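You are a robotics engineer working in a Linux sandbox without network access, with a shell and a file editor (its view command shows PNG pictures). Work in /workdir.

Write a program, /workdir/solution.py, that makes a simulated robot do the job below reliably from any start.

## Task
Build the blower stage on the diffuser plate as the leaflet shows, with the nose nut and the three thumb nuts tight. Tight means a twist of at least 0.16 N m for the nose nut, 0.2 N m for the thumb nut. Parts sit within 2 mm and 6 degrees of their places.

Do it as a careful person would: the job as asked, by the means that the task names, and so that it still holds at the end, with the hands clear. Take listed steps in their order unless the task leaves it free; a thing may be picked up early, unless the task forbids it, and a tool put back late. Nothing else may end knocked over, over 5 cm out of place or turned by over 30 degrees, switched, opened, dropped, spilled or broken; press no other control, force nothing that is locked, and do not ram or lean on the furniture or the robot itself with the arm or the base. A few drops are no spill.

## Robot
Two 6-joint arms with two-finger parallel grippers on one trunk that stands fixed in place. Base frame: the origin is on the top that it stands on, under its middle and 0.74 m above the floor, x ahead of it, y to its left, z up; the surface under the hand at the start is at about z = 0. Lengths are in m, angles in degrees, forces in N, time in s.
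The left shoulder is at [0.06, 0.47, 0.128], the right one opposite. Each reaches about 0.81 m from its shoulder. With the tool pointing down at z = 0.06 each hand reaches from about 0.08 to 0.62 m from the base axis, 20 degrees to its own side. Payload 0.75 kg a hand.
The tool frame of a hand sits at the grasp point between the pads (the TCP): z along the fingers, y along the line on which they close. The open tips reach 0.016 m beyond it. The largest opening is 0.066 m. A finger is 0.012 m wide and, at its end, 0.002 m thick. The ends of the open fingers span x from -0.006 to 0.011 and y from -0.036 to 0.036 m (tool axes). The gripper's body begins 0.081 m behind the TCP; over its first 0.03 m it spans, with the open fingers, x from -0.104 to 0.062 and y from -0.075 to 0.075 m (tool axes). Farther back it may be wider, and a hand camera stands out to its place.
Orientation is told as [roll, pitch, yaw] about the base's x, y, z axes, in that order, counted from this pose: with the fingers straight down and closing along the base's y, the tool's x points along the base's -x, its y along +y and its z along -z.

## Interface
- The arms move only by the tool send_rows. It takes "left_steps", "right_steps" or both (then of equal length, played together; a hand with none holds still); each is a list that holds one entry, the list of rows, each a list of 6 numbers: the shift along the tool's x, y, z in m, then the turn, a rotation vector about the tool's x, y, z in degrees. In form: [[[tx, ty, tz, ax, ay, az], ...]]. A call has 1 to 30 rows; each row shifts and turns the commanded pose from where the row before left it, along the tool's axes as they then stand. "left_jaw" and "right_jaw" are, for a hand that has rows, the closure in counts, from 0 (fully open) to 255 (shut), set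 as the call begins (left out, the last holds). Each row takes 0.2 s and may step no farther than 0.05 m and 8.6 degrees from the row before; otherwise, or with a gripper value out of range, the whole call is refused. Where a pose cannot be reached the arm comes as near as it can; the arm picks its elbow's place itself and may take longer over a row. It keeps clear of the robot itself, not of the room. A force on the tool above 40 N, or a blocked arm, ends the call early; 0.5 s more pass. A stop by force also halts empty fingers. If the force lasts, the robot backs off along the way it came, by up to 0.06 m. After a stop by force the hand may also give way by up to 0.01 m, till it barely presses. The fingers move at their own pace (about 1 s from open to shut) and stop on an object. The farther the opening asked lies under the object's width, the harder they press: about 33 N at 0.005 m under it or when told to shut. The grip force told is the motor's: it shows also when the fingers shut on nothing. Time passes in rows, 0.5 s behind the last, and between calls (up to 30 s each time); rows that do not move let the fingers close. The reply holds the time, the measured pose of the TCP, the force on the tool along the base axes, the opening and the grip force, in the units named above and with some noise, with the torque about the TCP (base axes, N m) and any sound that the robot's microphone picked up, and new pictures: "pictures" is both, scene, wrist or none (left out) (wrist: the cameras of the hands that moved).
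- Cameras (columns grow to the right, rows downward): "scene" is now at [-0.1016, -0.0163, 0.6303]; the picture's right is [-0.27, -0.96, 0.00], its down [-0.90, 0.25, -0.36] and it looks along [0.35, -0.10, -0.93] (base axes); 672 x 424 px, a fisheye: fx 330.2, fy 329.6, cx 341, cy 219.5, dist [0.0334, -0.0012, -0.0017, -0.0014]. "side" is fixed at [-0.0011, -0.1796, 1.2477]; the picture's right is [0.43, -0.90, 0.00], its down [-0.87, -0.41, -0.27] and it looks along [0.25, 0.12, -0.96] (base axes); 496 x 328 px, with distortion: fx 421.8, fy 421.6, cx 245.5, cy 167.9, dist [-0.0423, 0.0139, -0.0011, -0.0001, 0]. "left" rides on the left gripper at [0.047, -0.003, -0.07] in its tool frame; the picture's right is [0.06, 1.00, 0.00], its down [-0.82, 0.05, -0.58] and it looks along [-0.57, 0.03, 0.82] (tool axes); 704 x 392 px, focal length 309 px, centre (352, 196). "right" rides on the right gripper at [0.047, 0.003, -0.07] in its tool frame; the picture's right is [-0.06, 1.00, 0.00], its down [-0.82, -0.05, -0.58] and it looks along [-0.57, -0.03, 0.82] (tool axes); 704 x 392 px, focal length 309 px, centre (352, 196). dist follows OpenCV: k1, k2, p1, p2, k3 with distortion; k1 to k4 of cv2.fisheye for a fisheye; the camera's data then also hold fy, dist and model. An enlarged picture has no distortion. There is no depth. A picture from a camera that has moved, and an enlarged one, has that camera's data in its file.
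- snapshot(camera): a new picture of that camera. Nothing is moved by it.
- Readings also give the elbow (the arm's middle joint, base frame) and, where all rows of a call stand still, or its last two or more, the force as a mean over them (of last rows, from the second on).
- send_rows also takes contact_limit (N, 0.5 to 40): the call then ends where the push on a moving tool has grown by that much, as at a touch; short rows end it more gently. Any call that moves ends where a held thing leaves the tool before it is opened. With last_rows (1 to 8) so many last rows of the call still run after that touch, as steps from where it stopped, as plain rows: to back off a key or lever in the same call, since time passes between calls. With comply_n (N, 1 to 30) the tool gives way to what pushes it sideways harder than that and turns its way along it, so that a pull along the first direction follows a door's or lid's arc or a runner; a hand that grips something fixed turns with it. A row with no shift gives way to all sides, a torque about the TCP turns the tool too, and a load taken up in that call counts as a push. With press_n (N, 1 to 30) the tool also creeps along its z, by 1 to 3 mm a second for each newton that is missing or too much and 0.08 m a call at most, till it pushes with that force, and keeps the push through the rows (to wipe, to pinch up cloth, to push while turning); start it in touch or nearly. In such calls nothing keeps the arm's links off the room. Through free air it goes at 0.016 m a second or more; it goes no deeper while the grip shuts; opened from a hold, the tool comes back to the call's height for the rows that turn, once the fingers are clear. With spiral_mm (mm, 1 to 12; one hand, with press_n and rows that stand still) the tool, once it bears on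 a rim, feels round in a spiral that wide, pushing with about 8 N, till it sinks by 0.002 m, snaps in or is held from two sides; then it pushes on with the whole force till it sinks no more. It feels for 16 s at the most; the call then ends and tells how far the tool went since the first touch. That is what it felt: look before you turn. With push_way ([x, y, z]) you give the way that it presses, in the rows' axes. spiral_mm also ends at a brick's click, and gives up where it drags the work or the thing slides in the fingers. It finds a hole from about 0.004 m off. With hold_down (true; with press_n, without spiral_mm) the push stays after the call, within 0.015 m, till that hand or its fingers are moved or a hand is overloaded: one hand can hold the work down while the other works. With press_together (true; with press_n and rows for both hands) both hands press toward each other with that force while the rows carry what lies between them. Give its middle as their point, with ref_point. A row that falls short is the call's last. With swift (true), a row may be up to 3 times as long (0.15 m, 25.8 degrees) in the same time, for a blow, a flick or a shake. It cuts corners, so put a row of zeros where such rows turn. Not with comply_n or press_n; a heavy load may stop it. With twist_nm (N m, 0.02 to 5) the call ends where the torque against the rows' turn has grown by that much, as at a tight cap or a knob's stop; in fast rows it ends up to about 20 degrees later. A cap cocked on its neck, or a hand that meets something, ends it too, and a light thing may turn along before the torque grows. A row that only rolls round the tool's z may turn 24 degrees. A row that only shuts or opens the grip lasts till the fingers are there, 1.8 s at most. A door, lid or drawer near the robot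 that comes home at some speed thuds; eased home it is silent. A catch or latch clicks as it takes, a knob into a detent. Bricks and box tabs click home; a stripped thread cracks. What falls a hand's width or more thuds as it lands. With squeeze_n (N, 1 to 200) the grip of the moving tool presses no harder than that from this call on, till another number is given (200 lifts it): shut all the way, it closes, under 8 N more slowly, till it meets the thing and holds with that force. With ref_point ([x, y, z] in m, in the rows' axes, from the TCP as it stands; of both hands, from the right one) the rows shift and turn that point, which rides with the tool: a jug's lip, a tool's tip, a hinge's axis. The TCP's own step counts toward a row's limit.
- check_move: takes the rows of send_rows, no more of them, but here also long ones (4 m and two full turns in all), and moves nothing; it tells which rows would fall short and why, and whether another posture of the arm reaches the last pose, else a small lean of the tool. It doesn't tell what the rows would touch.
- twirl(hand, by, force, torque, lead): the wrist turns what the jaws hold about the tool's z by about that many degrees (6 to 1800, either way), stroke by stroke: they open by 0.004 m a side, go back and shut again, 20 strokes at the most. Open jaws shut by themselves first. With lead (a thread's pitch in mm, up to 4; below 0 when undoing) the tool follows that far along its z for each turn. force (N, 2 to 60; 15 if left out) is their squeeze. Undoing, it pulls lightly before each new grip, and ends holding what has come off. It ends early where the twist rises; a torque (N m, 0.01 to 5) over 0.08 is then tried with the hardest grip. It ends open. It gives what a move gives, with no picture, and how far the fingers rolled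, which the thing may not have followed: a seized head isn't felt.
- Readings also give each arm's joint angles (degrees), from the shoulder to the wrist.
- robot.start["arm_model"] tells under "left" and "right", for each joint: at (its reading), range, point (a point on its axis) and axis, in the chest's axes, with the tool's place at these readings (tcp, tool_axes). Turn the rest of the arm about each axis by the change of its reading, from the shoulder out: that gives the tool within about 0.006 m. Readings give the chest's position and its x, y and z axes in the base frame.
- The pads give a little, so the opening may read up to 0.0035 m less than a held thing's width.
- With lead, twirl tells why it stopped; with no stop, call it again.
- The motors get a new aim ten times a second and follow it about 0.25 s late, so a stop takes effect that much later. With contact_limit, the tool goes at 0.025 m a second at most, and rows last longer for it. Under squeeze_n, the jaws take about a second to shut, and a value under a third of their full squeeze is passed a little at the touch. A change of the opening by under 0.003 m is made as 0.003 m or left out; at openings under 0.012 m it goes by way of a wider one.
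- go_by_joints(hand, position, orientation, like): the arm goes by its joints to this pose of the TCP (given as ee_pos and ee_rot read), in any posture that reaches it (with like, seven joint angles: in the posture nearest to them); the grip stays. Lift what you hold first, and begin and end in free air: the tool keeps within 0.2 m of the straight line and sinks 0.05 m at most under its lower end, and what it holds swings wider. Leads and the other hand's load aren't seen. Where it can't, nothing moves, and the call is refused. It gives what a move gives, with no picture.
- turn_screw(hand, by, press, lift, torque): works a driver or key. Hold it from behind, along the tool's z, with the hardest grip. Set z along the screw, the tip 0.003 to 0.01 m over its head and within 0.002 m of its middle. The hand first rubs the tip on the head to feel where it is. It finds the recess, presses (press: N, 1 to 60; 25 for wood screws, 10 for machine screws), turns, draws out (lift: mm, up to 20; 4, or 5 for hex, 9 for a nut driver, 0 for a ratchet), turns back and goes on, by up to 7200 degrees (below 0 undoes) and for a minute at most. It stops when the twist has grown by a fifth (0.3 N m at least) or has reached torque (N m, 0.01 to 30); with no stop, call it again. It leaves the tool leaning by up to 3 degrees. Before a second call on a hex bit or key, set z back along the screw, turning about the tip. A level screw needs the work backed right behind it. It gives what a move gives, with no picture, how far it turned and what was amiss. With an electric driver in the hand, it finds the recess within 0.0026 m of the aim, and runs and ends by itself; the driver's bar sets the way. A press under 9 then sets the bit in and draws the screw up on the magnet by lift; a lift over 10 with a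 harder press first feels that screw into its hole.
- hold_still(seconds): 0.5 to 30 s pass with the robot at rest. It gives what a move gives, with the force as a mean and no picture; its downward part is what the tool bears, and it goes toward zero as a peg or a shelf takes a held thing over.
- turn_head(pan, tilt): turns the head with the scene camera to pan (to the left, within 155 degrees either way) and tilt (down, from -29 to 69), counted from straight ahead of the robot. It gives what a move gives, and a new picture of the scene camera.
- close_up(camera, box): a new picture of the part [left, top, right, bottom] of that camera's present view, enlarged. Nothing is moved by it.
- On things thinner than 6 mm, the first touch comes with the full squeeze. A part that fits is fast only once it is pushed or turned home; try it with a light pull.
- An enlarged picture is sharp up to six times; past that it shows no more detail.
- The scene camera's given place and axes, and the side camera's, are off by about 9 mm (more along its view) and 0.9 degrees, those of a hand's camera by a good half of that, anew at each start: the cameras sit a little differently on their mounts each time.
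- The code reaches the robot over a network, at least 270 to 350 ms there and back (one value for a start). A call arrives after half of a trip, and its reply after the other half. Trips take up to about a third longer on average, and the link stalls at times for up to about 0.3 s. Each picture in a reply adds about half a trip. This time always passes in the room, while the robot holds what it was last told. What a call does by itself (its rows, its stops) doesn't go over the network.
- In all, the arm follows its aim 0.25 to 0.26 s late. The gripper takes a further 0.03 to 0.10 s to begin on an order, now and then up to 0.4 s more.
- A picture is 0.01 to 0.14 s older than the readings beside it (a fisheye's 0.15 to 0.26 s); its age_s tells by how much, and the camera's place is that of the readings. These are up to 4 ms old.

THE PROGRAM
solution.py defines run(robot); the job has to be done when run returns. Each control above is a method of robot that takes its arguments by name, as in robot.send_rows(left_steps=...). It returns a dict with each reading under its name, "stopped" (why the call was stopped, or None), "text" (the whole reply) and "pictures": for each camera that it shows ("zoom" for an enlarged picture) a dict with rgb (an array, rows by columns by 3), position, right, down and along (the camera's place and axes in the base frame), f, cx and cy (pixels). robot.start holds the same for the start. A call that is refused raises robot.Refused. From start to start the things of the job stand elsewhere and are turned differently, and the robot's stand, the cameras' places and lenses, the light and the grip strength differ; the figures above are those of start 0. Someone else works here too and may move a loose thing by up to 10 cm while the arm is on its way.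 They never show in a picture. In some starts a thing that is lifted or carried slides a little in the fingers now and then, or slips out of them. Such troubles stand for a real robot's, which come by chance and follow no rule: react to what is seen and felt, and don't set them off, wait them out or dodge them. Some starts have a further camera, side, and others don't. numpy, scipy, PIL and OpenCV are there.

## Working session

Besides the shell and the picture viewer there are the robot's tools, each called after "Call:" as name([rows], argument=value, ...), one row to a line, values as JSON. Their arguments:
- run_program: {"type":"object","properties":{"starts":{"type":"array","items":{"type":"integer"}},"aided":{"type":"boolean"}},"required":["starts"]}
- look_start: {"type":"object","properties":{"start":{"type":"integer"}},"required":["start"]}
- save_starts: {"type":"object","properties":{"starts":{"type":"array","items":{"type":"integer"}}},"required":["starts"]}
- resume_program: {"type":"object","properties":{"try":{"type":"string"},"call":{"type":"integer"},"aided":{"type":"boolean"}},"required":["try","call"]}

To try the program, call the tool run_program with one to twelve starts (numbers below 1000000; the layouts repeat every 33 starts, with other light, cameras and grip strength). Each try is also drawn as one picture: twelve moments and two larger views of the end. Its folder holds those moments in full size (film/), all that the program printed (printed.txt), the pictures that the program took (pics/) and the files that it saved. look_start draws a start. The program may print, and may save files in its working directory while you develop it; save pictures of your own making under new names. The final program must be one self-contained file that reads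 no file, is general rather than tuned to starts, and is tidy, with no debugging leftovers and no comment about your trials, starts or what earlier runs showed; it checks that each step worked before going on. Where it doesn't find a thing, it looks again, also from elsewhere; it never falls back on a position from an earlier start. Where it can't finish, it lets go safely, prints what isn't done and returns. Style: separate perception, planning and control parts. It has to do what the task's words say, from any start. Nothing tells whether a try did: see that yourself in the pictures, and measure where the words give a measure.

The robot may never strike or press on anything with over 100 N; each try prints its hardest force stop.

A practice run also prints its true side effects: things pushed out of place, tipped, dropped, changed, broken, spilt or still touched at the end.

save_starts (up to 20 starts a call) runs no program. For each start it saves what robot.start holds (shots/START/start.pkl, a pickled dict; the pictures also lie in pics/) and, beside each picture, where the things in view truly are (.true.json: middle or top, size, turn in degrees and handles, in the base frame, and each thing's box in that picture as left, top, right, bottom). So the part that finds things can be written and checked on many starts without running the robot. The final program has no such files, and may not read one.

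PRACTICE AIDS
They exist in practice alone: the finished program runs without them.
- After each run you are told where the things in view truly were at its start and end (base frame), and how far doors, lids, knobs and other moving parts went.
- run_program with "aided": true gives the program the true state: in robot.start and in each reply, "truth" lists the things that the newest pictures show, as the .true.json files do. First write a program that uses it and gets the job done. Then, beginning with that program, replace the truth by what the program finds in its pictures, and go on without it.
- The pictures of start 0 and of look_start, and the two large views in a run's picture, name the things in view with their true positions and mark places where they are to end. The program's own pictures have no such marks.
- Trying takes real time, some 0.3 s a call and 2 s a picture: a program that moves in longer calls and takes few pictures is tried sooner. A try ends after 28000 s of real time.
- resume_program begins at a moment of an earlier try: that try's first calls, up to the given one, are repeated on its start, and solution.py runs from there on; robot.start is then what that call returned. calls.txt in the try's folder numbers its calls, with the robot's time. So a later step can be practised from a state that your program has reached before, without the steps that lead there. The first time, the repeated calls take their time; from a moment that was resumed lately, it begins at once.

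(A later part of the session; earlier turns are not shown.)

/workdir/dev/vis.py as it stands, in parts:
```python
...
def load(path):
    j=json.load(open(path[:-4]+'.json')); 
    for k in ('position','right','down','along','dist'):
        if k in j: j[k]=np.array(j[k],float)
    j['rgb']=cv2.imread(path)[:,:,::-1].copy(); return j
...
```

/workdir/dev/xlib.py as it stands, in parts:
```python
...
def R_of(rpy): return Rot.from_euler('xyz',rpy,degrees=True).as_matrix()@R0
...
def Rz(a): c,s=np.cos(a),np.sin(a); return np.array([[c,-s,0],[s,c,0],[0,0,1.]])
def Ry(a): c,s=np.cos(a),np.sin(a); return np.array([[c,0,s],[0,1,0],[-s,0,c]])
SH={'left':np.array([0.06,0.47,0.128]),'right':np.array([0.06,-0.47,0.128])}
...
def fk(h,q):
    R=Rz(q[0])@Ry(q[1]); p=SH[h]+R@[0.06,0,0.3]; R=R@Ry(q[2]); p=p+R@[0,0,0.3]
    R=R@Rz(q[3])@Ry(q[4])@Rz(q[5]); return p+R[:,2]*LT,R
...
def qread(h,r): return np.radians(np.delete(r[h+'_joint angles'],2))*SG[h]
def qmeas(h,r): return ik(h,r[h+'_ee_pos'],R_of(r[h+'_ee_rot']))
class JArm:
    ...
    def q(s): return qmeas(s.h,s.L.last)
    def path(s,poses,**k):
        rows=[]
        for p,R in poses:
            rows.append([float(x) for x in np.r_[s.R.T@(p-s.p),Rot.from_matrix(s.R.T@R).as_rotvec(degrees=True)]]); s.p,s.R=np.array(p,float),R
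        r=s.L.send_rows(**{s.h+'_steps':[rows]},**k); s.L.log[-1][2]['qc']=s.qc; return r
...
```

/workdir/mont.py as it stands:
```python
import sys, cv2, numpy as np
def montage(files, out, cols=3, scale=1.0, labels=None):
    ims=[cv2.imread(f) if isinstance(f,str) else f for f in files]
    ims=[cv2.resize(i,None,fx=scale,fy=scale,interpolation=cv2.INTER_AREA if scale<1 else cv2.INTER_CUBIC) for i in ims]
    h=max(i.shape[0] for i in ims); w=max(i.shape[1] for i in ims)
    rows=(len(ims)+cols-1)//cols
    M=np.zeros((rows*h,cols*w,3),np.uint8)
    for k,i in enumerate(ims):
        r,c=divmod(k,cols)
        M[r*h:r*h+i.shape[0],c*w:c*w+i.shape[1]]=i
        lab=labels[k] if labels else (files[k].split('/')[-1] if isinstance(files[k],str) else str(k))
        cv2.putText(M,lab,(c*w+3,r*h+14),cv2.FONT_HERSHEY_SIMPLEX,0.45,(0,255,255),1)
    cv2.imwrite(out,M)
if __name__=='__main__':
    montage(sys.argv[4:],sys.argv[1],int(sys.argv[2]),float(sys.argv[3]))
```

```bash
cd /workdir; python3 - <<'EOF'
import sys,glob; sys.path.insert(0,'/workdir/dev')
from xlib import *
np.set_printoptions(precision=2,suppress=True,linewidth=220)
log=pickle.load(open('/workdir/runs/008_start1/log.pkl','rb'))
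for _,a,r in log[16:82:2]:
    print(r['tag'],np.degrees(qread('right',r)-r['qc']),np.degrees(qmeas('right',r)-qread('right',r)),np.degrees(qread('right',r)))
# regress FK discrepancy
from scipy.optimize import least_squares
log=pickle.load(open('/workdir/runs/006_start0/log.pkl','rb'))
for h in ('left','right'):
    rs=[r for n,a,r in log if n=='send_rows' and h+'_steps' in a][-60:]
    def fk2(q,x):
        R=Rz(q[0])@Ry(q[1]); p=SH[h]+x[:3]+R@([0.06,0,0.3]+x[3:6]); R=R@Ry(q[2]); p=p+R@([0,0,0.3]+x[6:9])
        R=R@Rz(q[3])@Ry(q[4])@Rz(q[5]); return p+R@([0,0,0.2]+x[9:12]),R
    f=lambda x:np.r_[np.concatenate([(fk2(qread(h,r),x)[0]-r[h+'_ee_pos'])*1000 for r in rs]),x*100]
    s=least_squares(f,np.zeros(12)); print(h,s.x*1000,s.fun[:-12].std(),f(np.zeros(12))[:-12].reshape(-1,3).mean(0))
    E=np.array([Rot.from_matrix(fk(h,qread(h,r))[1].T@R_of(r[h+'_ee_rot'])).as_rotvec(degrees=True) for r in rs]); print(E.mean(0),E.std(0))
EOF
```

```text
('rep', 6, 2) [-0.19  0.29 -0.05  0.3   0.36  0.01] [ 0.06 -0.12 -0.02 -0.12  0.05  0.14] [61.1 25.  70.1  0.3 85.5 41.3]
('rep', 6, 4) [-0.09  0.29 -0.15  0.2   0.26  0.21] [ 0.05 -0.06  0.04 -0.08  0.05  0.04] [61.2 25.  70.   0.2 85.4 41.5]
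('pulse', 0, 0.15, 1) [ 0.06  1.45  0.44  0.08 -0.08 -0.03] [-0.03 -0.13  0.07 -0.08  0.06  0.06] [61.2 25.2 69.9  0.2 85.2 41.4]
('pulse', 0, 0.15, -1) [ 0.    1.31  0.41  0.08 -0.11 -0.09] [ 0.01 -0.11  0.22 -0.07 -0.06  0.1 ] [61.2 25.1 69.8  0.2 85.2 41.4]
('pulse', 0, 0.2, 1) [0.07 1.41 0.33 0.07 0.01 0.09] [ 0.06 -0.1   0.11 -0.07  0.05  0.05] [61.3 25.1 69.8  0.2 85.2 41.6]
('pulse', 0, 0.2, -1) [-0.    1.35  0.5  -0.03 -0.1   0.01] [-0.   -0.13  0.09  0.04 -0.05 -0.02] [61.5 25.1 69.8  0.1 85.2 41.7]
('pulse', 0, 0.25, 1) [0.16 1.42 0.29 0.03 0.01 0.06] [-0.01 -0.13  0.18  0.04 -0.04  0.08] [61.7 25.1 69.6  0.1 85.3 41.8]
('pulse', 0, 0.25, -1) [ 0.01  1.46  0.33  0.03  0.08 -0.08] [-0.01 -0.11  0.08 -0.03 -0.03  0.08] [61.9 25.1 69.6  0.1 85.3 42. ]
('pulse', 0, 0.3, 1) [0.2  1.44 0.46 0.02 0.01 0.11] [-0.02 -0.12 -0.02 -0.02  0.04 -0.03] [62.1 25.1 69.6  0.1 85.2 42.2]
('pulse', 0, 0.3, -1) [0.03 1.4  0.3  0.01 0.05 0.03] [ 0.01 -0.07  0.12 -0.01 -0.01  0.  ] [62.3 25.  69.5  0.1 85.1 42.4]
('pulse', 0, 0.4, 1) [ 0.33  1.4   0.37  0.01 -0.03  0.04] [-0.01 -0.03 -0.   -0.01  0.09  0.08] [62.7 25.  69.5  0.1 85.1 42.5]
('pulse', 0, 0.4, -1) [ 0.04  1.42  0.37  0.08 -0.06  0.05] [-0.04 -0.19  0.21 -0.08 -0.09  0.06] [63.1 25.  69.5  0.1 85.  42.9]
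('pulse', 2, 0.5, 1) [-0.01  1.46  0.37 -0.02 -0.07 -0.  ] [ 0.03 -0.13  0.03  0.02 -0.01  0.03] [63.  25.  69.5  0.  84.9 43. ]
('pulse', 2, 0.5, -1) [ 0.04  1.45  0.35  0.04 -0.18 -0.06] [ 0.01 -0.17  0.13 -0.1   0.01  0.12] [63.1 25.  69.4  0.  84.5 43. ]
('pulse', 2, 0.65, 1) [ 0.05  1.39  0.87  0.   -0.19 -0.05] [-0.02 -0.07  0.13 -0.01 -0.05  0.08] [63.2 24.9 69.9 -0.1 84.2 43.1]
('pulse', 2, 0.65, -1) [ 0.07  1.39  0.21  0.    0.08 -0.04] [ 0.03 -0.1   0.19  0.   -0.11  0.03] [63.3 24.9 69.6 -0.1 84.1 43.2]
('pulse', 2, 0.8, 1) [ 0.1   1.36  0.74  0.07 -0.11 -0.  ] [ 0.02 -0.07  0.04 -0.08 -0.02  0.13] [63.5 24.9 69.8 -0.1 84.  43.3]
('pulse', 2, 0.8, -1) [ 0.08  1.41  0.36 -0.02 -0.07  0.07] [ 0.06 -0.1  -0.01 -0.05 -0.    0.08] [63.7 24.9 70.1 -0.2 83.7 43.5]
('pulse', 2, 0.95, 1) [ 0.26  1.39  0.69 -0.06 -0.08  0.15] [ 0.01 -0.14  0.21 -0.02 -0.06  0.04] [64.1 24.8 70.2 -0.3 83.5 43.7]
('pulse', 2, 0.95, -1) [ 0.11  1.37  0.28  0.03 -0.31 -0.02] [ 0.02 -0.13  0.09 -0.09 -0.    0.05] [64.4 24.8 70.5 -0.3 82.9 43.9]
('pulse', 2, 1.1, 1) [ 0.18  1.42  0.74 -0.09 -0.    0.13] [-0.03 -0.18  0.12  0.01 -0.09  0.04] [64.8 24.8 70.7 -0.7 82.8 44.3]
('pulse', 2, 1.1, -1) [ 0.07  1.31  0.44 -0.03 -0.17  0.09] [ 0.08 -0.07  0.06 -0.05  0.01  0.07] [65.1 24.7 71.  -0.8 82.6 44.7]
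('pulse', 3, 0.25, 1) [ 0.21  1.48  0.34 -0.    0.06  0.  ] [ 0.   -0.14  0.07 -0.   -0.01  0.11] [65.7 24.7 71.1 -1.  82.3 45.1]
('pulse', 3, 0.25, -1) [ 0.27  1.43  0.37  0.01 -0.02  0.16] [-0.02 -0.15  0.11 -0.09 -0.    0.1 ] [66.3 24.7 71.  -1.  82.3 45.7]
('pulse', 3, 0.35, 1) [0.22 1.48 0.11 0.1  0.24 0.2 ] [-0.02 -0.15  0.06 -0.03 -0.01 -0.03] [66.6 24.7 70.6 -1.  82.7 46.1]
('pulse', 3, 0.35, -1) [ 0.19  1.44  0.29 -0.15  0.07  0.1 ] [ 0.04 -0.17  0.14 -0.07 -0.04  0.05] [67.  24.7 70.2 -1.2 83.  46.5]
('pulse', 3, 0.45, 1) [ 0.16  1.37  0.37 -0.1  -0.11  0.16] [ 0.01 -0.08  0.11 -0.05  0.    0.04] [67.3 24.6 70.1 -1.3 82.9 46.8]
('pulse', 3, 0.45, -1) [ 0.22  1.41  0.31 -0.2   0.04  0.18] [ 0.08 -0.12  0.18 -0.03 -0.07  0.14] [67.7 24.6 69.9 -1.7 83.1 47.1]
('pulse', 3, 0.55, 1) [ 0.12  1.41  0.41 -0.13 -0.22  0.05] [-0.03 -0.11  0.07  0.04  0.03  0.05] [68.1 24.6 69.9 -2.  82.9 47.4]
('pulse', 3, 0.55, -1) [ 0.06  1.43  0.43 -0.13 -0.01 -0.02] [ 0.   -0.16  0.08 -0.01  0.04  0.1 ] [68.3 24.6 69.9 -2.1 82.8 47.5]
('pulse', 3, 0.7, 1) [ 0.19  1.32  0.2  -0.04  0.01  0.08] [ 0.01 -0.06  0.14 -0.04 -0.01  0.02] [68.6 24.5 69.6 -2.3 82.9 47.8]
('pulse', 3, 0.7, -1) [ 0.07  1.37  0.44 -0.33 -0.11  0.06] [ 0.02 -0.07  0.06  0.03 -0.01  0.06] [68.8 24.5 69.7 -2.7 82.5 48.1]
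('pulse', 4, 0.25, 1) [ 0.1   1.39  0.42 -0.12  0.09  0.01] [ 0.04 -0.09  0.05 -0.09  0.03  0.05] [69.  24.5 69.7 -3.1 82.3 48.3]
left [ 0.06 -0.29  0.76 -0.68  0.04 -0.38  0.31  0.04  0.05 -0.06  0.01 -0.14] 0.22876201970572774 [ 0.2  -0.35 -0.44]
[ 0.   -0.05 -0.04] [0.04 0.04 0.05]
right [ 0.18 -0.06 -0.05 -0.36  0.1   0.14  0.01  0.1  -0.11  0.01 -0.04 -0.34] 0.2299767961725462 [ 0.2   0.35 -0.51]
[ 0.   -0.05  0.05] [0.04 0.04 0.05]
```

```bash
cd /workdir && ls -la . dev runs && cat dev/xlib.py
```

```text
.:
total 48
drwxr-xr-x  8 agent agent 4096 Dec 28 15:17 .
drwxr-xr-x 22 root  root  4096 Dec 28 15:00 ..
drwxr-xr-x  2 agent agent 4096 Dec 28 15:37 dev
-rw-r--r--  1 agent agent  837 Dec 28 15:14 mont.py
drwxr-xr-x  2 agent agent 4096 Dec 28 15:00 pics
drwxr-xr-x 10 agent agent 4096 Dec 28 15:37 runs
drwxr-xr-x 35 agent agent 4096 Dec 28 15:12 shots
-rw-r--r--  1 agent agent 5228 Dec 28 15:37 solution.py
drwxr-xr-x  3 agent agent 4096 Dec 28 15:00 start0
drwxr-xr-x  2 agent agent 4096 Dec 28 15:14 v

dev:
total 60
drwxr-xr-x 2 agent agent 4096 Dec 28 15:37 .
drwxr-xr-x 8 agent agent 4096 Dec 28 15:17 ..
-rw-r--r-- 1 agent agent  659 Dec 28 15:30 an2.py
-rw-r--r-- 1 agent agent 2666 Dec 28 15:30 an3.py
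-rw-r--r-- 1 agent agent 1771 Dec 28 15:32 an4.py
-rw-r--r-- 1 agent agent 1009 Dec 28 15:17 e1.py
-rw-r--r-- 1 agent agent 1562 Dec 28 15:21 e2.py
-rw-r--r-- 1 agent agent  431 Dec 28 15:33 e3.py
-rw-r--r-- 1 agent agent  806 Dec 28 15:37 e4.py
-rw-r--r-- 1 agent agent 5097 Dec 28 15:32 platefit0.py
-rw-r--r-- 1 agent agent 3796 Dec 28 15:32 plates.pkl
-rw-r--r-- 1 agent agent 1417 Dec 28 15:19 vis.py
-rw-r--r-- 1 agent agent 4422 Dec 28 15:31 xlib.py

runs:
total 40
drwxr-xr-x 10 agent agent 4096 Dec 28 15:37 .
drwxr-xr-x  8 agent agent 4096 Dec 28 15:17 ..
drwxr-xr-x  3 agent agent 4096 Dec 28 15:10 002_start1
drwxr-xr-x  4 agent agent 4096 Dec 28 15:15 004_start0
drwxr-xr-x  4 agent agent 4096 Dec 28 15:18 005_start0
drwxr-xr-x  4 agent agent 4096 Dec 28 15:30 006_start0
drwxr-xr-x  4 agent agent 4096 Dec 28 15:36 007_start0
drwxr-xr-x  4 agent agent 4096 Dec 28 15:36 007_start1
drwxr-xr-x  4 agent agent 4096 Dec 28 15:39 008_start0
drwxr-xr-x  4 agent agent 4096 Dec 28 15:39 008_start1
import numpy as np, cv2, pickle, time
from scipy.spatial.transform import Rotation as Rot
np.set_printoptions(precision=4,suppress=True,linewidth=200)
R0=np.diag([-1.,1,-1])
def R_of(rpy): return Rot.from_euler('xyz',rpy,degrees=True).as_matrix()@R0
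def rpy_of(R): return Rot.from_matrix(R@R0).as_euler('xyz',degrees=True)
class Log:
    def __init__(s,robot):
        s.r=robot; s.log=[('start',{},s.strip(robot.start))]; s.last=robot.start; s.Refused=robot.Refused
    def strip(s,r):
        d=dict(r); d['pictures']={c:{k:v for k,v in p.items() if k!='rgb'} for c,p in r.get('pictures',{}).items()}
        return d
    def __getattr__(s,name):
        def f(**k):
            r=getattr(s.r,name)(**k)
            s.log.append((name,k,s.strip(r)))
            if 'left_ee_pos' in r: s.last=r
            return r
        return f
    def save(s): pickle.dump(s.log,open('log.pkl','wb'))
    def pose(s,h): return np.array(s.last[h+'_ee_pos']),R_of(s.last[h+'_ee_rot'])
    def rel(s,h,dps,drs=None,**k):
        p,R=s.pose(h)
        rows=[]
        for i,dp in enumerate(dps):
            dr=np.zeros(3) if drs is None else np.array(drs[i],float)
            rows.append([float(x) for x in list(R.T@np.array(dp,float))+list(R.T@dr)])
            R=Rot.from_rotvec(dr,degrees=True).as_matrix()@R
        return s.send_rows(**{h+'_steps':[rows]},**k)
    def goto(s,h,pos,rpy,step=0.03,astep=7,still=1,**k):
        p,R=s.pose(h)
        dp=np.array(pos)-p; dr=Rot.from_matrix(R_of(rpy)@R.T).as_rotvec(degrees=True)
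        n=int(max(1,np.ceil(np.linalg.norm(dp)/step),np.ceil(np.linalg.norm(dr)/astep)))
        assert n+still<=30,n
        return s.rel(h,[dp/n]*n+[np.zeros(3)]*still,[dr/n]*n+[np.zeros(3)]*still,**k)
    def show(s,h,tag=''):
        r=s.last
        print(tag,r['clock'],r[h+'_ee_pos'],r[h+'_ee_rot'],'F',r[h+'_wrist_force'],'T',r[h+'_ft_torque'],'q',r[h+'_joint angles'],r[h+'_opening'],r[h+'_grasp_force'],r['stopped'])
def Rz(a): c,s=np.cos(a),np.sin(a); return np.array([[c,-s,0],[s,c,0],[0,0,1.]])
def Ry(a): c,s=np.cos(a),np.sin(a); return np.array([[c,0,s],[0,1,0],[-s,0,c]])
SH={'left':np.array([0.06,0.47,0.128]),'right':np.array([0.06,-0.47,0.128])}
SG={'left':np.array([-1,1,1,-1,1,-1.]),'right':np.ones(6)}
LT=0.2
def fk(h,q):
    R=Rz(q[0])@Ry(q[1]); p=SH[h]+R@[0.06,0,0.3]; R=R@Ry(q[2]); p=p+R@[0,0,0.3]
    R=R@Rz(q[3])@Ry(q[4])@Rz(q[5]); return p+R[:,2]*LT,R
def ik(h,p,R):
    w=np.array(p)-R[:,2]*LT-SH[h]; q1=np.arctan2(w[1],w[0]); r=np.hypot(w[0],w[1]); d=np.hypot(r,w[2])
    a=np.hypot(.06,.3); b=.3; o=np.arctan2(.06,.3); c=(d*d-a*a-b*b)/(2*a*b)
    if abs(c)>1: return None
    e=np.arccos(c); q2=np.arctan2(r,w[2])-np.arctan2(b*np.sin(e),a+b*np.cos(e))-o; q3=e+o
    M=(Rz(q1)@Ry(q2+q3)).T@R
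    return np.array([q1,q2,q3,np.arctan2(M[1,2],M[0,2]),np.arccos(M[2,2]),np.arctan2(M[2,1],-M[2,0])])
def qread(h,r): return np.radians(np.delete(r[h+'_joint angles'],2))*SG[h]
def qmeas(h,r): return ik(h,r[h+'_ee_pos'],R_of(r[h+'_ee_rot']))
class JArm:
    def __init__(s,L,h): s.L=L; s.h=h
    def sync(s,pos,rpy):
        s.L.go_by_joints(hand=s.h,position=[float(x) for x in pos],orientation=[float(x) for x in rpy]); s.p=np.array(pos,float); s.R=R_of(rpy)
    @property
    def qc(s): return ik(s.h,s.p,s.R)
    @property
    def q(s): return qmeas(s.h,s.L.last)
    def path(s,poses,**k):
        rows=[]
        for p,R in poses:
            rows.append([float(x) for x in np.r_[s.R.T@(p-s.p),Rot.from_matrix(s.R.T@R).as_rotvec(degrees=True)]]); s.p,s.R=np.array(p,float),R
        r=s.L.send_rows(**{s.h+'_steps':[rows]},**k); s.L.log[-1][2]['qc']=s.qc; return r
    def jpath(s,qs,**k): return s.path([fk(s.h,q) for q in qs],**k)
    def jgo(s,q,still=2,**k):
        q0=s.qc; n=int(np.ceil(max(1,np.degrees(abs(q-q0)).sum()/7)))
        qs=[q0+(q-q0)*(i+1)/n for i in range(n)]+[q]*still
        for i in range(0,len(qs),30): r=s.jpath(qs[i:i+30],**k)
        return r
    def go(s,pos,rpy,**k): return s.jgo(ik(s.h,pos,R_of(rpy)),**k)
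def jac(h,q):
    R=Rz(q[0]); P=[SH[h],SH[h]]; A=[R[:,2],R[:,1]]; R=R@Ry(q[1]); p=SH[h]+R@[0.06,0,0.3]; P.append(p); A.append(R[:,1]); R=R@Ry(q[2]); p=p+R@[0,0,0.3]
    P+= [p,p,p]; A.append(R[:,2]); R=R@Rz(q[3]); A.append(R[:,1]); R=R@Ry(q[4]); A.append(R[:,2]); t=p+R[:,2]*LT
    return np.array([np.r_[np.cross(a,t-o),a] for a,o in zip(A,P)]).T
def tau(h,r): return jac(h,qmeas(h,r)).T@np.r_[r[h+'_wrist_force'],r[h+'_ft_torque']]
```

```bash
cd /workdir && cat dev/vis.py dev/platefit0.py dev/an3.py
```

```text
import numpy as np, cv2, json, pickle, glob
from scipy.spatial.transform import Rotation as Rot
np.set_printoptions(precision=4,suppress=True,linewidth=200)
def load(path):
    j=json.load(open(path[:-4]+'.json')); 
    for k in ('position','right','down','along','dist'):
        if k in j: j[k]=np.array(j[k],float)
    j['rgb']=cv2.imread(path)[:,:,::-1].copy(); return j
def camRt(p):
    R=np.stack([p['right'],p['down'],p['along']],1); u,_,v=np.linalg.svd(R); return u@v,np.array(p['position'])
def proj(p,X,Rt=None):
    R,t=Rt or camRt(p); c=(np.asarray(X,float)-t)@R
    x=c[...,0]/c[...,2]; y=c[...,1]/c[...,2]
    if p.get('model')=='fisheye':
        r=np.hypot(c[...,0],c[...,1])+1e-12; th=np.arctan2(r,c[...,2]); k=p['dist']; t2=th*th
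        d=th*(1+t2*(k[0]+t2*(k[1]+t2*(k[2]+t2*k[3])))); x=c[...,0]/r*d; y=c[...,1]/r*d
    return np.stack([p['f']*x+p['cx'],p.get('fy',p['f'])*y+p['cy']],-1)
def back(p,uv,z,Rt=None):
    R,t=Rt or camRt(p); uv=np.asarray(uv,float)
    d=np.stack([(uv[...,0]-p['cx'])/p['f'],(uv[...,1]-p['cy'])/p['f'],np.ones(uv.shape[:-1])],-1)@R.T
    return t+d*((z-t[2])/d[...,2])[...,None]
def rect(p,c,half,z,res=0.00025,Rt=None):
    n=int(2*half/res); a=(np.arange(n)-n/2)*res
    X=np.stack([c[0]-a[:,None]+0*a[None,:],c[1]-a[None,:]+0*a[:,None],np.full((n,n),z)],-1)
    uv=proj(p,X,Rt).astype(np.float32)
    return cv2.remap(p['rgb'],uv[...,0],uv[...,1],cv2.INTER_CUBIC)
import sys; sys.path.insert(0,'/workdir/dev')
from vis import *
from scipy.optimize import least_squares
from scipy.ndimage import gaussian_filter1d
def rz(a): c,s=np.cos(a),np.sin(a); return np.array([[c,-s,0],[s,c,0],[0,0,1.]])
HALF=0.25
G0=dict(rc=63.0,ac=-1.8,dirn=55.5,L=39.8,w1=13.6,w0=5.0,rb=44.,ro=110.)
def pockets(g):
    out=[]
    for k in range(9):
        a=np.radians(g['ac']+40*k); d=np.radians(g['dirn']+40*k)
        c=g['rc']*np.array([np.cos(a),np.sin(a)]); u=np.array([np.cos(d),np.sin(d)]); v=np.array([-u[1],u[0]])
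        out.append([c+u*g['L']/2-v*g['w1']/2,c+u*g['L']/2+v*g['w1']/2,c-u*g['L']/2+v*g['w0']/2,c-u*g['L']/2-v*g['w0']/2])
    return np.array(out)
def model(g):
    P=[];N=[]
    for q in pockets(g):
        for i,n in enumerate((5,14,2,14)):
            a,b=q[i],q[(i+1)%4]; l=np.linalg.norm(b-a); t=(b-a)/l
            for s in np.linspace(1.5,l-1.5,n): P.append(a+t*s); N.append([t[1],-t[0]])
    for a in np.arange(0,360,4.):
        u=np.array([np.cos(np.radians(a)),np.sin(np.radians(a))]); P.append(u*g['rb']); N.append(u)
    for a in np.arange(0,360,3.):
        u=np.array([np.cos(np.radians(a)),np.sin(np.radians(a))]); P.append(u*g['ro']); N.append(-u)
    P=np.c_[np.array(P),np.zeros(len(P))]/1000; N=np.c_[np.array(N),np.zeros(len(N))]
    return P,N   # N points to the bright top face
def edges(p,gray,Rt,P,N,reach):
    uv=proj(p,P,Rt); T=np.cross(N,[0,0,1]); t=proj(p,P+T*1e-4,Rt)-uv; n=np.c_[-t[:,1],t[:,0]]; n/=np.linalg.norm(n,axis=1)[:,None]
    n*=np.sign(((proj(p,P+N*1e-4,Rt)-uv)*n).sum(1))[:,None]
    s=np.arange(-reach-3,reach+3.01,0.5); S=(uv[:,None]+n[:,None]*s[None,:,None]).astype(np.float32)
    I=cv2.remap(gray,S[...,0],S[...,1],cv2.INTER_CUBIC)
    D=gaussian_filter1d(I,1.5,axis=1,order=1)*2
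    pk=(D[:,1:-1]>=D[:,:-2])&(D[:,1:-1]>D[:,2:])&(D[:,1:-1]>np.maximum(5,0.4*D.max(1))[:,None])&(abs(s[1:-1])<=reach)
    j=pk.shape[1]-np.argmax(pk[:,::-1],1); ok=pk.any(1); i=np.arange(len(j))
    a,b,c=D[i,j-1],D[i,j],D[i,j+1]; off=s[j]+0.5*0.5*(a-c)/(a-2*b+c-1e-9)
    H,W=gray.shape; ok&=(S[:,:,0].min(1)>1)&(S[:,:,1].min(1)>1)&(S[:,:,0].max(1)<W-2)&(S[:,:,1].max(1)<H-2)
    ok&=I[i,np.minimum(j+6,I.shape[1]-1)]>120
    return uv+n*off[:,None],n,ok
def upd(Rt,x): 
    R,t=Rt; dR=Rot.from_rotvec(x[:3]).as_matrix(); return dR@R,dR@t+x[3:]
def coarse(p,Rt,g):
    # search x,y,yaw on a rectified picture
    best=None; res=0.001
    im=rect(dict(p,rgb=np.maximum(p['rgb'],1)),[0,0],HALF,0,res,Rt).astype(np.float32); valid=im.max(2)>0.5
    gr=im.mean(2); f=np.where(valid,np.clip((gr-110)/50,-1,1),0).astype(np.float32)
    f=np.where(valid,f-cv2.blur(f*valid,(25,25))/np.maximum(cv2.blur(valid.astype(np.float32),(25,25)),0.1),0).astype(np.float32)
    for a in np.radians(np.arange(-10,10.1,2)):
        T=np.ones((200,200),np.float32)
        for q in pockets(g):
            q=q@rz(a)[:2,:2].T; cv2.fillPoly(T,[np.round(np.c_[100-q[:,1],100-q[:,0]]*16).astype(np.int32)],-1,shift=4)
        cv2.circle(T,(100,100),44,-1,-1); T-=cv2.blur(T,(25,25))
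        r=cv2.matchTemplate(f,T,cv2.TM_CCORR); _,m,_,l=cv2.minMaxLoc(r)
        if best is None or m>best[0]: best=(m,a,-(l[1]-(HALF*1000-100))*res,-(l[0]-(HALF*1000-100))*res)
    m,a,dx,dy=best; R,t=Rt
    return rz(-a)@R,rz(-a)@(t-np.array([dx,dy,0]))
def fit(p,Rt,g,reaches=(16,12,8,5,3,2,2)):
    gray=p['rgb'].astype(np.float32).mean(2); P,N=model(g)
    for reach in reaches:
        e,n,ok=edges(p,gray,Rt,P,N,reach)
        f=lambda x:((proj(p,P[ok],upd(Rt,x))-e[ok])*n[ok]).sum(1)
        r=least_squares(f,np.zeros(6),loss='cauchy',f_scale=max(0.3,reach/6),x_scale=[.01]*3+[.001]*3)
        Rt=upd(Rt,r.x)
    return Rt,(e,n,ok),np.median(abs(r.fun)),ok.sum()
def draw(p,Rt,P):
    im=p['rgb'][:,:,::-1].copy()
    for u in proj(p,P,Rt):
        if abs(u).max()<2000: cv2.circle(im,(int(u[0]*16),int(u[1]*16)),16,(0,0,255),-1,cv2.LINE_AA,4)
    return im
if __name__=='__main__':
    sys.path.insert(0,'/workdir'); from mont import montage
    files=sorted(glob.glob('/workdir/runs/005_start0/pics/*zoom.png'))+['/workdir/runs/004_start0/pics/010_zoom.png']
    c=np.array([0.3285,-0.002,0.04]); ims=[]; V=[]
    for f in files:
        p=load(f); R,t=camRt(p); Rt0=(R,t-c); Rt=coarse(p,Rt0,G0); Rt,E,med,n=fit(p,Rt,G0)
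        print(f[-12:],med,n,Rot.from_matrix(Rt[0]@R.T).as_rotvec(degrees=True),(Rt[1]-Rt0[1])*1000)
        ims.append(draw(p,Rt,model(G0)[0])); V.append([p,Rt,E])
    montage(ims[:9],'/workdir/v/a.png',3,0.9)
    keys=['rc','dirn','L','w1','w0','rb']; g=dict(G0)
    for it in range(3):
        def F(x):
            gg=dict(g); gg.update(zip(keys,x)); P,N=model(gg); out=[]
            for i,(p,Rt,(e,n,ok)) in enumerate(V):
                out.append(((proj(p,P[ok],upd(Rt,x[len(keys)+6*i:][:6]))-e[ok])*n[ok]).sum(1))
            return np.concatenate(out)
        r=least_squares(F,np.r_[[g[k] for k in keys],np.zeros(6*len(V))],loss='cauchy',f_scale=0.3,x_scale='jac')
        g.update(zip(keys,r.x)); print({k:round(float(v),2) for k,v in g.items()},np.median(abs(r.fun)))
        for v in V: v[1],v[2],_,_=fit(v[0],v[1],g,(3,2,2))
import sys; sys.path.insert(0,'/workdir/dev')
from xlib import *
from scipy.optimize import least_squares
F=pickle.load(open(sys.argv[1]+'/fits.pkl','rb'))
def rv(x): return Rot.from_rotvec(x).as_matrix()
MT={}
for h in ('left','right'):
    A=[f for f in F if f['h']==h]
    Rs=[R_of(f['r'][h+'_ee_rot']) for f in A]
    MT[h]=(Rot.from_matrix([R.T@f['Rc'] for R,f in zip(Rs,A)]).mean().as_matrix(),np.mean([R.T@(f['tc']-f['r'][h+'_ee_pos']) for R,f in zip(Rs,A)],0))
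    print(h,MT[h][0].round(4).tolist(),MT[h][1]*1000)
    for R,f in zip(Rs,A):
        Rt=f['Rc']@MT[h][0].T; f['q']=ik(h,f['r'][h+'_ee_pos'],Rt)
    print(np.mean([np.degrees(f['q']-qread(h,f['r'])) for f in A],0),np.std([np.degrees(f['q']-qread(h,f['r'])) for f in A],0))
def fkx(h,q,P):
    z=np.zeros
    q=q+P.get('dq',z(6))
    s2=np.sin(q[1]+.2); s3=np.sin(q[1]+q[2])
    g=P.get('sag',z(3)); q=q+np.array([0,g[0]*s2+g[1]*s3,g[2]*s3,0,0,0])
    if 'wsag' in P:
        R=Ry(q[1]+q[2])@Rz(q[3]); zt=R@Ry(q[4])[:,2]; tq=np.cross(zt,[0,0,-1]); q=q+np.array([0,0,0,P['wsag'][0]*tq@R[:,2],P['wsag'][1]*tq@R[:,1],0])
    if 'gain' in P: q=q+P['gain']*(q-np.radians([60*(1 if h=='right' else -1),20,70,0,85,0]))
    l=P.get('len',z(3)); b=P.get('bp',z(3)); br=P.get('br',z(2))
    R=rv([br[0],br[1],0])@Rz(q[0])@Ry(q[1]); p=SH[h]+b+R@[0.06,0,0.3+l[0]]; R=R@Ry(q[2]); p=p+R@[0,0,0.3+l[1]]
    R=R@Rz(q[3])@Ry(q[4])@Rz(q[5]); p=p+R[:,2]*LT
    return p,R
SZ=dict(dq=6,sag=3,wsag=2,gain=6,len=3,bp=3,br=2,cr=3,ct=3,pl=4,sc=1)
def run(h,keys,verbose=False):
    A=[f for f in F if f['h']==h and f['tag'][0]=='pose' and f['med']<0.3]
    def unpack(x):
        P={};i=0
        for k in keys: P[k]=x[i:i+SZ[k]]; i+=SZ[k]
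        return P
    def res(x):
        P=unpack(x); out=[]
        for f in A:
            p,R=fkx(h,f['q'],P); Rc=R@MT[h][0]@rv(P['cr']); tc=p+R@(MT[h][1]+P['ct'])
            Rp=Rz(P['pl'][3]); tv=Rp@f['tv']*(1+P.get('sc',[0])[0])+[0.3285,-0.002,0.04]+P['pl'][:3]
            out.append(np.r_[(tv-tc)*1000,Rot.from_matrix(Rp@f['Rv']@Rc.T).as_rotvec(degrees=True)*4])
        return np.r_[np.concatenate(out),x*3]
    r=least_squares(res,np.zeros(sum(SZ[k] for k in keys)))
    e=r.fun[:6*len(A)].reshape(-1,6)/[1,1,1,4,4,4]
    print(h,keys,'rms',e.std(0).round(2))
    if verbose:
        for k,v in unpack(r.x).items(): print('    ',k,(np.degrees(v) if k in('dq','sag','wsag','br','cr') else v*1000).round(2))
for h in('right','left'):
    b=['cr','ct','pl','dq']
    run(h,b,1); run(h,b+['sc']); run(h,b+['sc','sag'],1); run(h,b+['sc','sag','wsag']); run(h,b+['sc','gain'],1); run(h,b+['sc','br'],1); run(h,b+['sc','len']); run(h,b+['sc','sag','wsag','gain','len','br'],1)
```

View /workdir/start0/pics/000_scene.png

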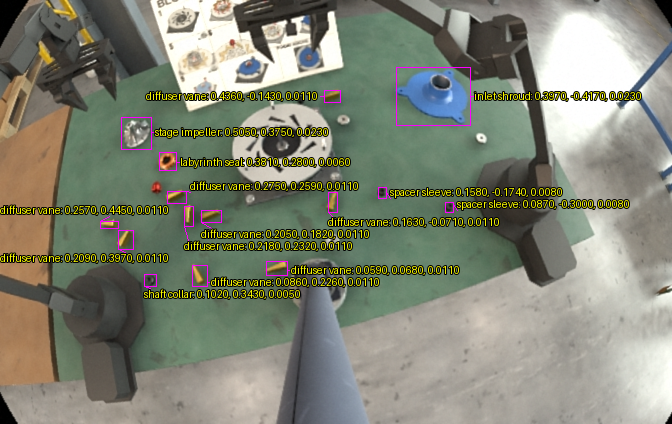

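```bash
cd /workdir && ls runs/004_start0/pics runs/006_start0/pics | head -150; cat runs/004_start0/calls.txt | head -40; cat start0/pics/000_right.json; ls shots/0 shots/0/pics
```

```text
runs/004_start0/pics:
000_left.json
000_left.png
000_right.json
000_right.png
000_scene.json
000_scene.png
000_side.json
000_side.png
003_scene.json
003_scene.png
004_zoom.json
004_zoom.png
005_zoom.json
005_zoom.png
006_zoom.json
006_zoom.png
007_zoom.json
007_zoom.png
008_zoom.json
008_zoom.png
009_scene.json
009_scene.png
010_zoom.json
010_zoom.png

runs/006_start0/pics:
000_left.json
000_left.png
000_right.json
000_right.png
000_scene.json
000_scene.png
000_side.json
000_side.png
004_zoom.json
004_zoom.png
007_zoom.json
007_zoom.png
009_zoom.json
009_zoom.png
011_zoom.json
011_zoom.png
014_zoom.json
014_zoom.png
016_zoom.json
016_zoom.png
018_zoom.json
018_zoom.png
021_zoom.json
021_zoom.png
023_zoom.json
023_zoom.png
025_zoom.json
025_zoom.png
028_zoom.json
028_zoom.png
030_zoom.json
030_zoom.png
032_zoom.json
032_zoom.png
035_zoom.json
035_zoom.png
037_zoom.json
037_zoom.png
039_zoom.json
039_zoom.png
042_zoom.json
042_zoom.png
044_zoom.json
044_zoom.png
046_zoom.json
046_zoom.png
049_zoom.json
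049_zoom.png
051_zoom.json
051_zoom.png
053_zoom.json
053_zoom.png
056_zoom.json
056_zoom.png
058_zoom.json
058_zoom.png
060_zoom.json
060_zoom.png
063_zoom.json
063_zoom.png
065_zoom.json
065_zoom.png
067_zoom.json
067_zoom.png
070_zoom.json
070_zoom.png
072_zoom.json
072_zoom.png
074_zoom.json
074_zoom.png
077_zoom.json
077_zoom.png
079_zoom.json
079_zoom.png
081_zoom.json
081_zoom.png
084_zoom.json
084_zoom.png
086_zoom.json
086_zoom.png
088_zoom.json
088_zoom.png
091_zoom.json
091_zoom.png
093_zoom.json
093_zoom.png
095_zoom.json
095_zoom.png
098_zoom.json
098_zoom.png
100_zoom.json
100_zoom.png
102_zoom.json
102_zoom.png
105_zoom.json
105_zoom.png
107_zoom.json
107_zoom.png
109_zoom.json
109_zoom.png
112_zoom.json
112_zoom.png
114_zoom.json
114_zoom.png
116_zoom.json
116_zoom.png
119_zoom.json
119_zoom.png
121_zoom.json
121_zoom.png
123_zoom.json
123_zoom.png
126_zoom.json
126_zoom.png
128_zoom.json
128_zoom.png
130_zoom.json
130_zoom.png
133_zoom.json
133_zoom.png
135_zoom.json
135_zoom.png
137_zoom.json
1 1.7 s go_by_joints
2 4.4 s go_by_joints
3 6.0 s turn_head
4 6.5 s close_up
5 7.0 s close_up
6 7.5 s close_up
7 7.9 s close_up
8 8.4 s close_up
9 10.1 s turn_head
10 10.6 s close_up
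{"position": [0.3013, -0.0642, 0.3263], "right": [0.0571, 0.9983, -0.0154], "down": [0.8214, -0.0382, 0.569], "along": [0.5673, -0.0452, -0.8222], "f": 309.2, "cx": 352.0, "cy": 196.0, "age_s": 0.043}shots/0:
pics
start.pkl

shots/0/pics:
000_left.json
000_left.png
000_left.true.json
000_right.json
000_right.png
000_right.true.json
000_scene.json
000_scene.png
000_scene.true.json
000_side.json
000_side.png
000_side.true.json
```

View /workdir/start0/pics/000_right.png

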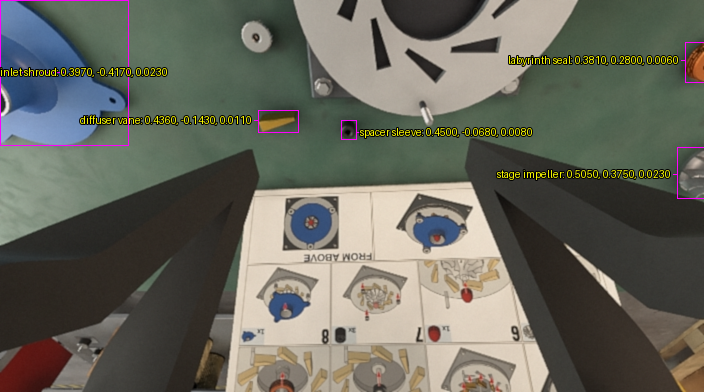

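```bash
cd /workdir && python3 mont.py v/a.png 2 1.0 runs/004_start0/pics/005_zoom.png runs/004_start0/pics/006_zoom.png runs/004_start0/pics/007_zoom.png runs/004_start0/pics/008_zoom.png
```

```text
(no output)
```

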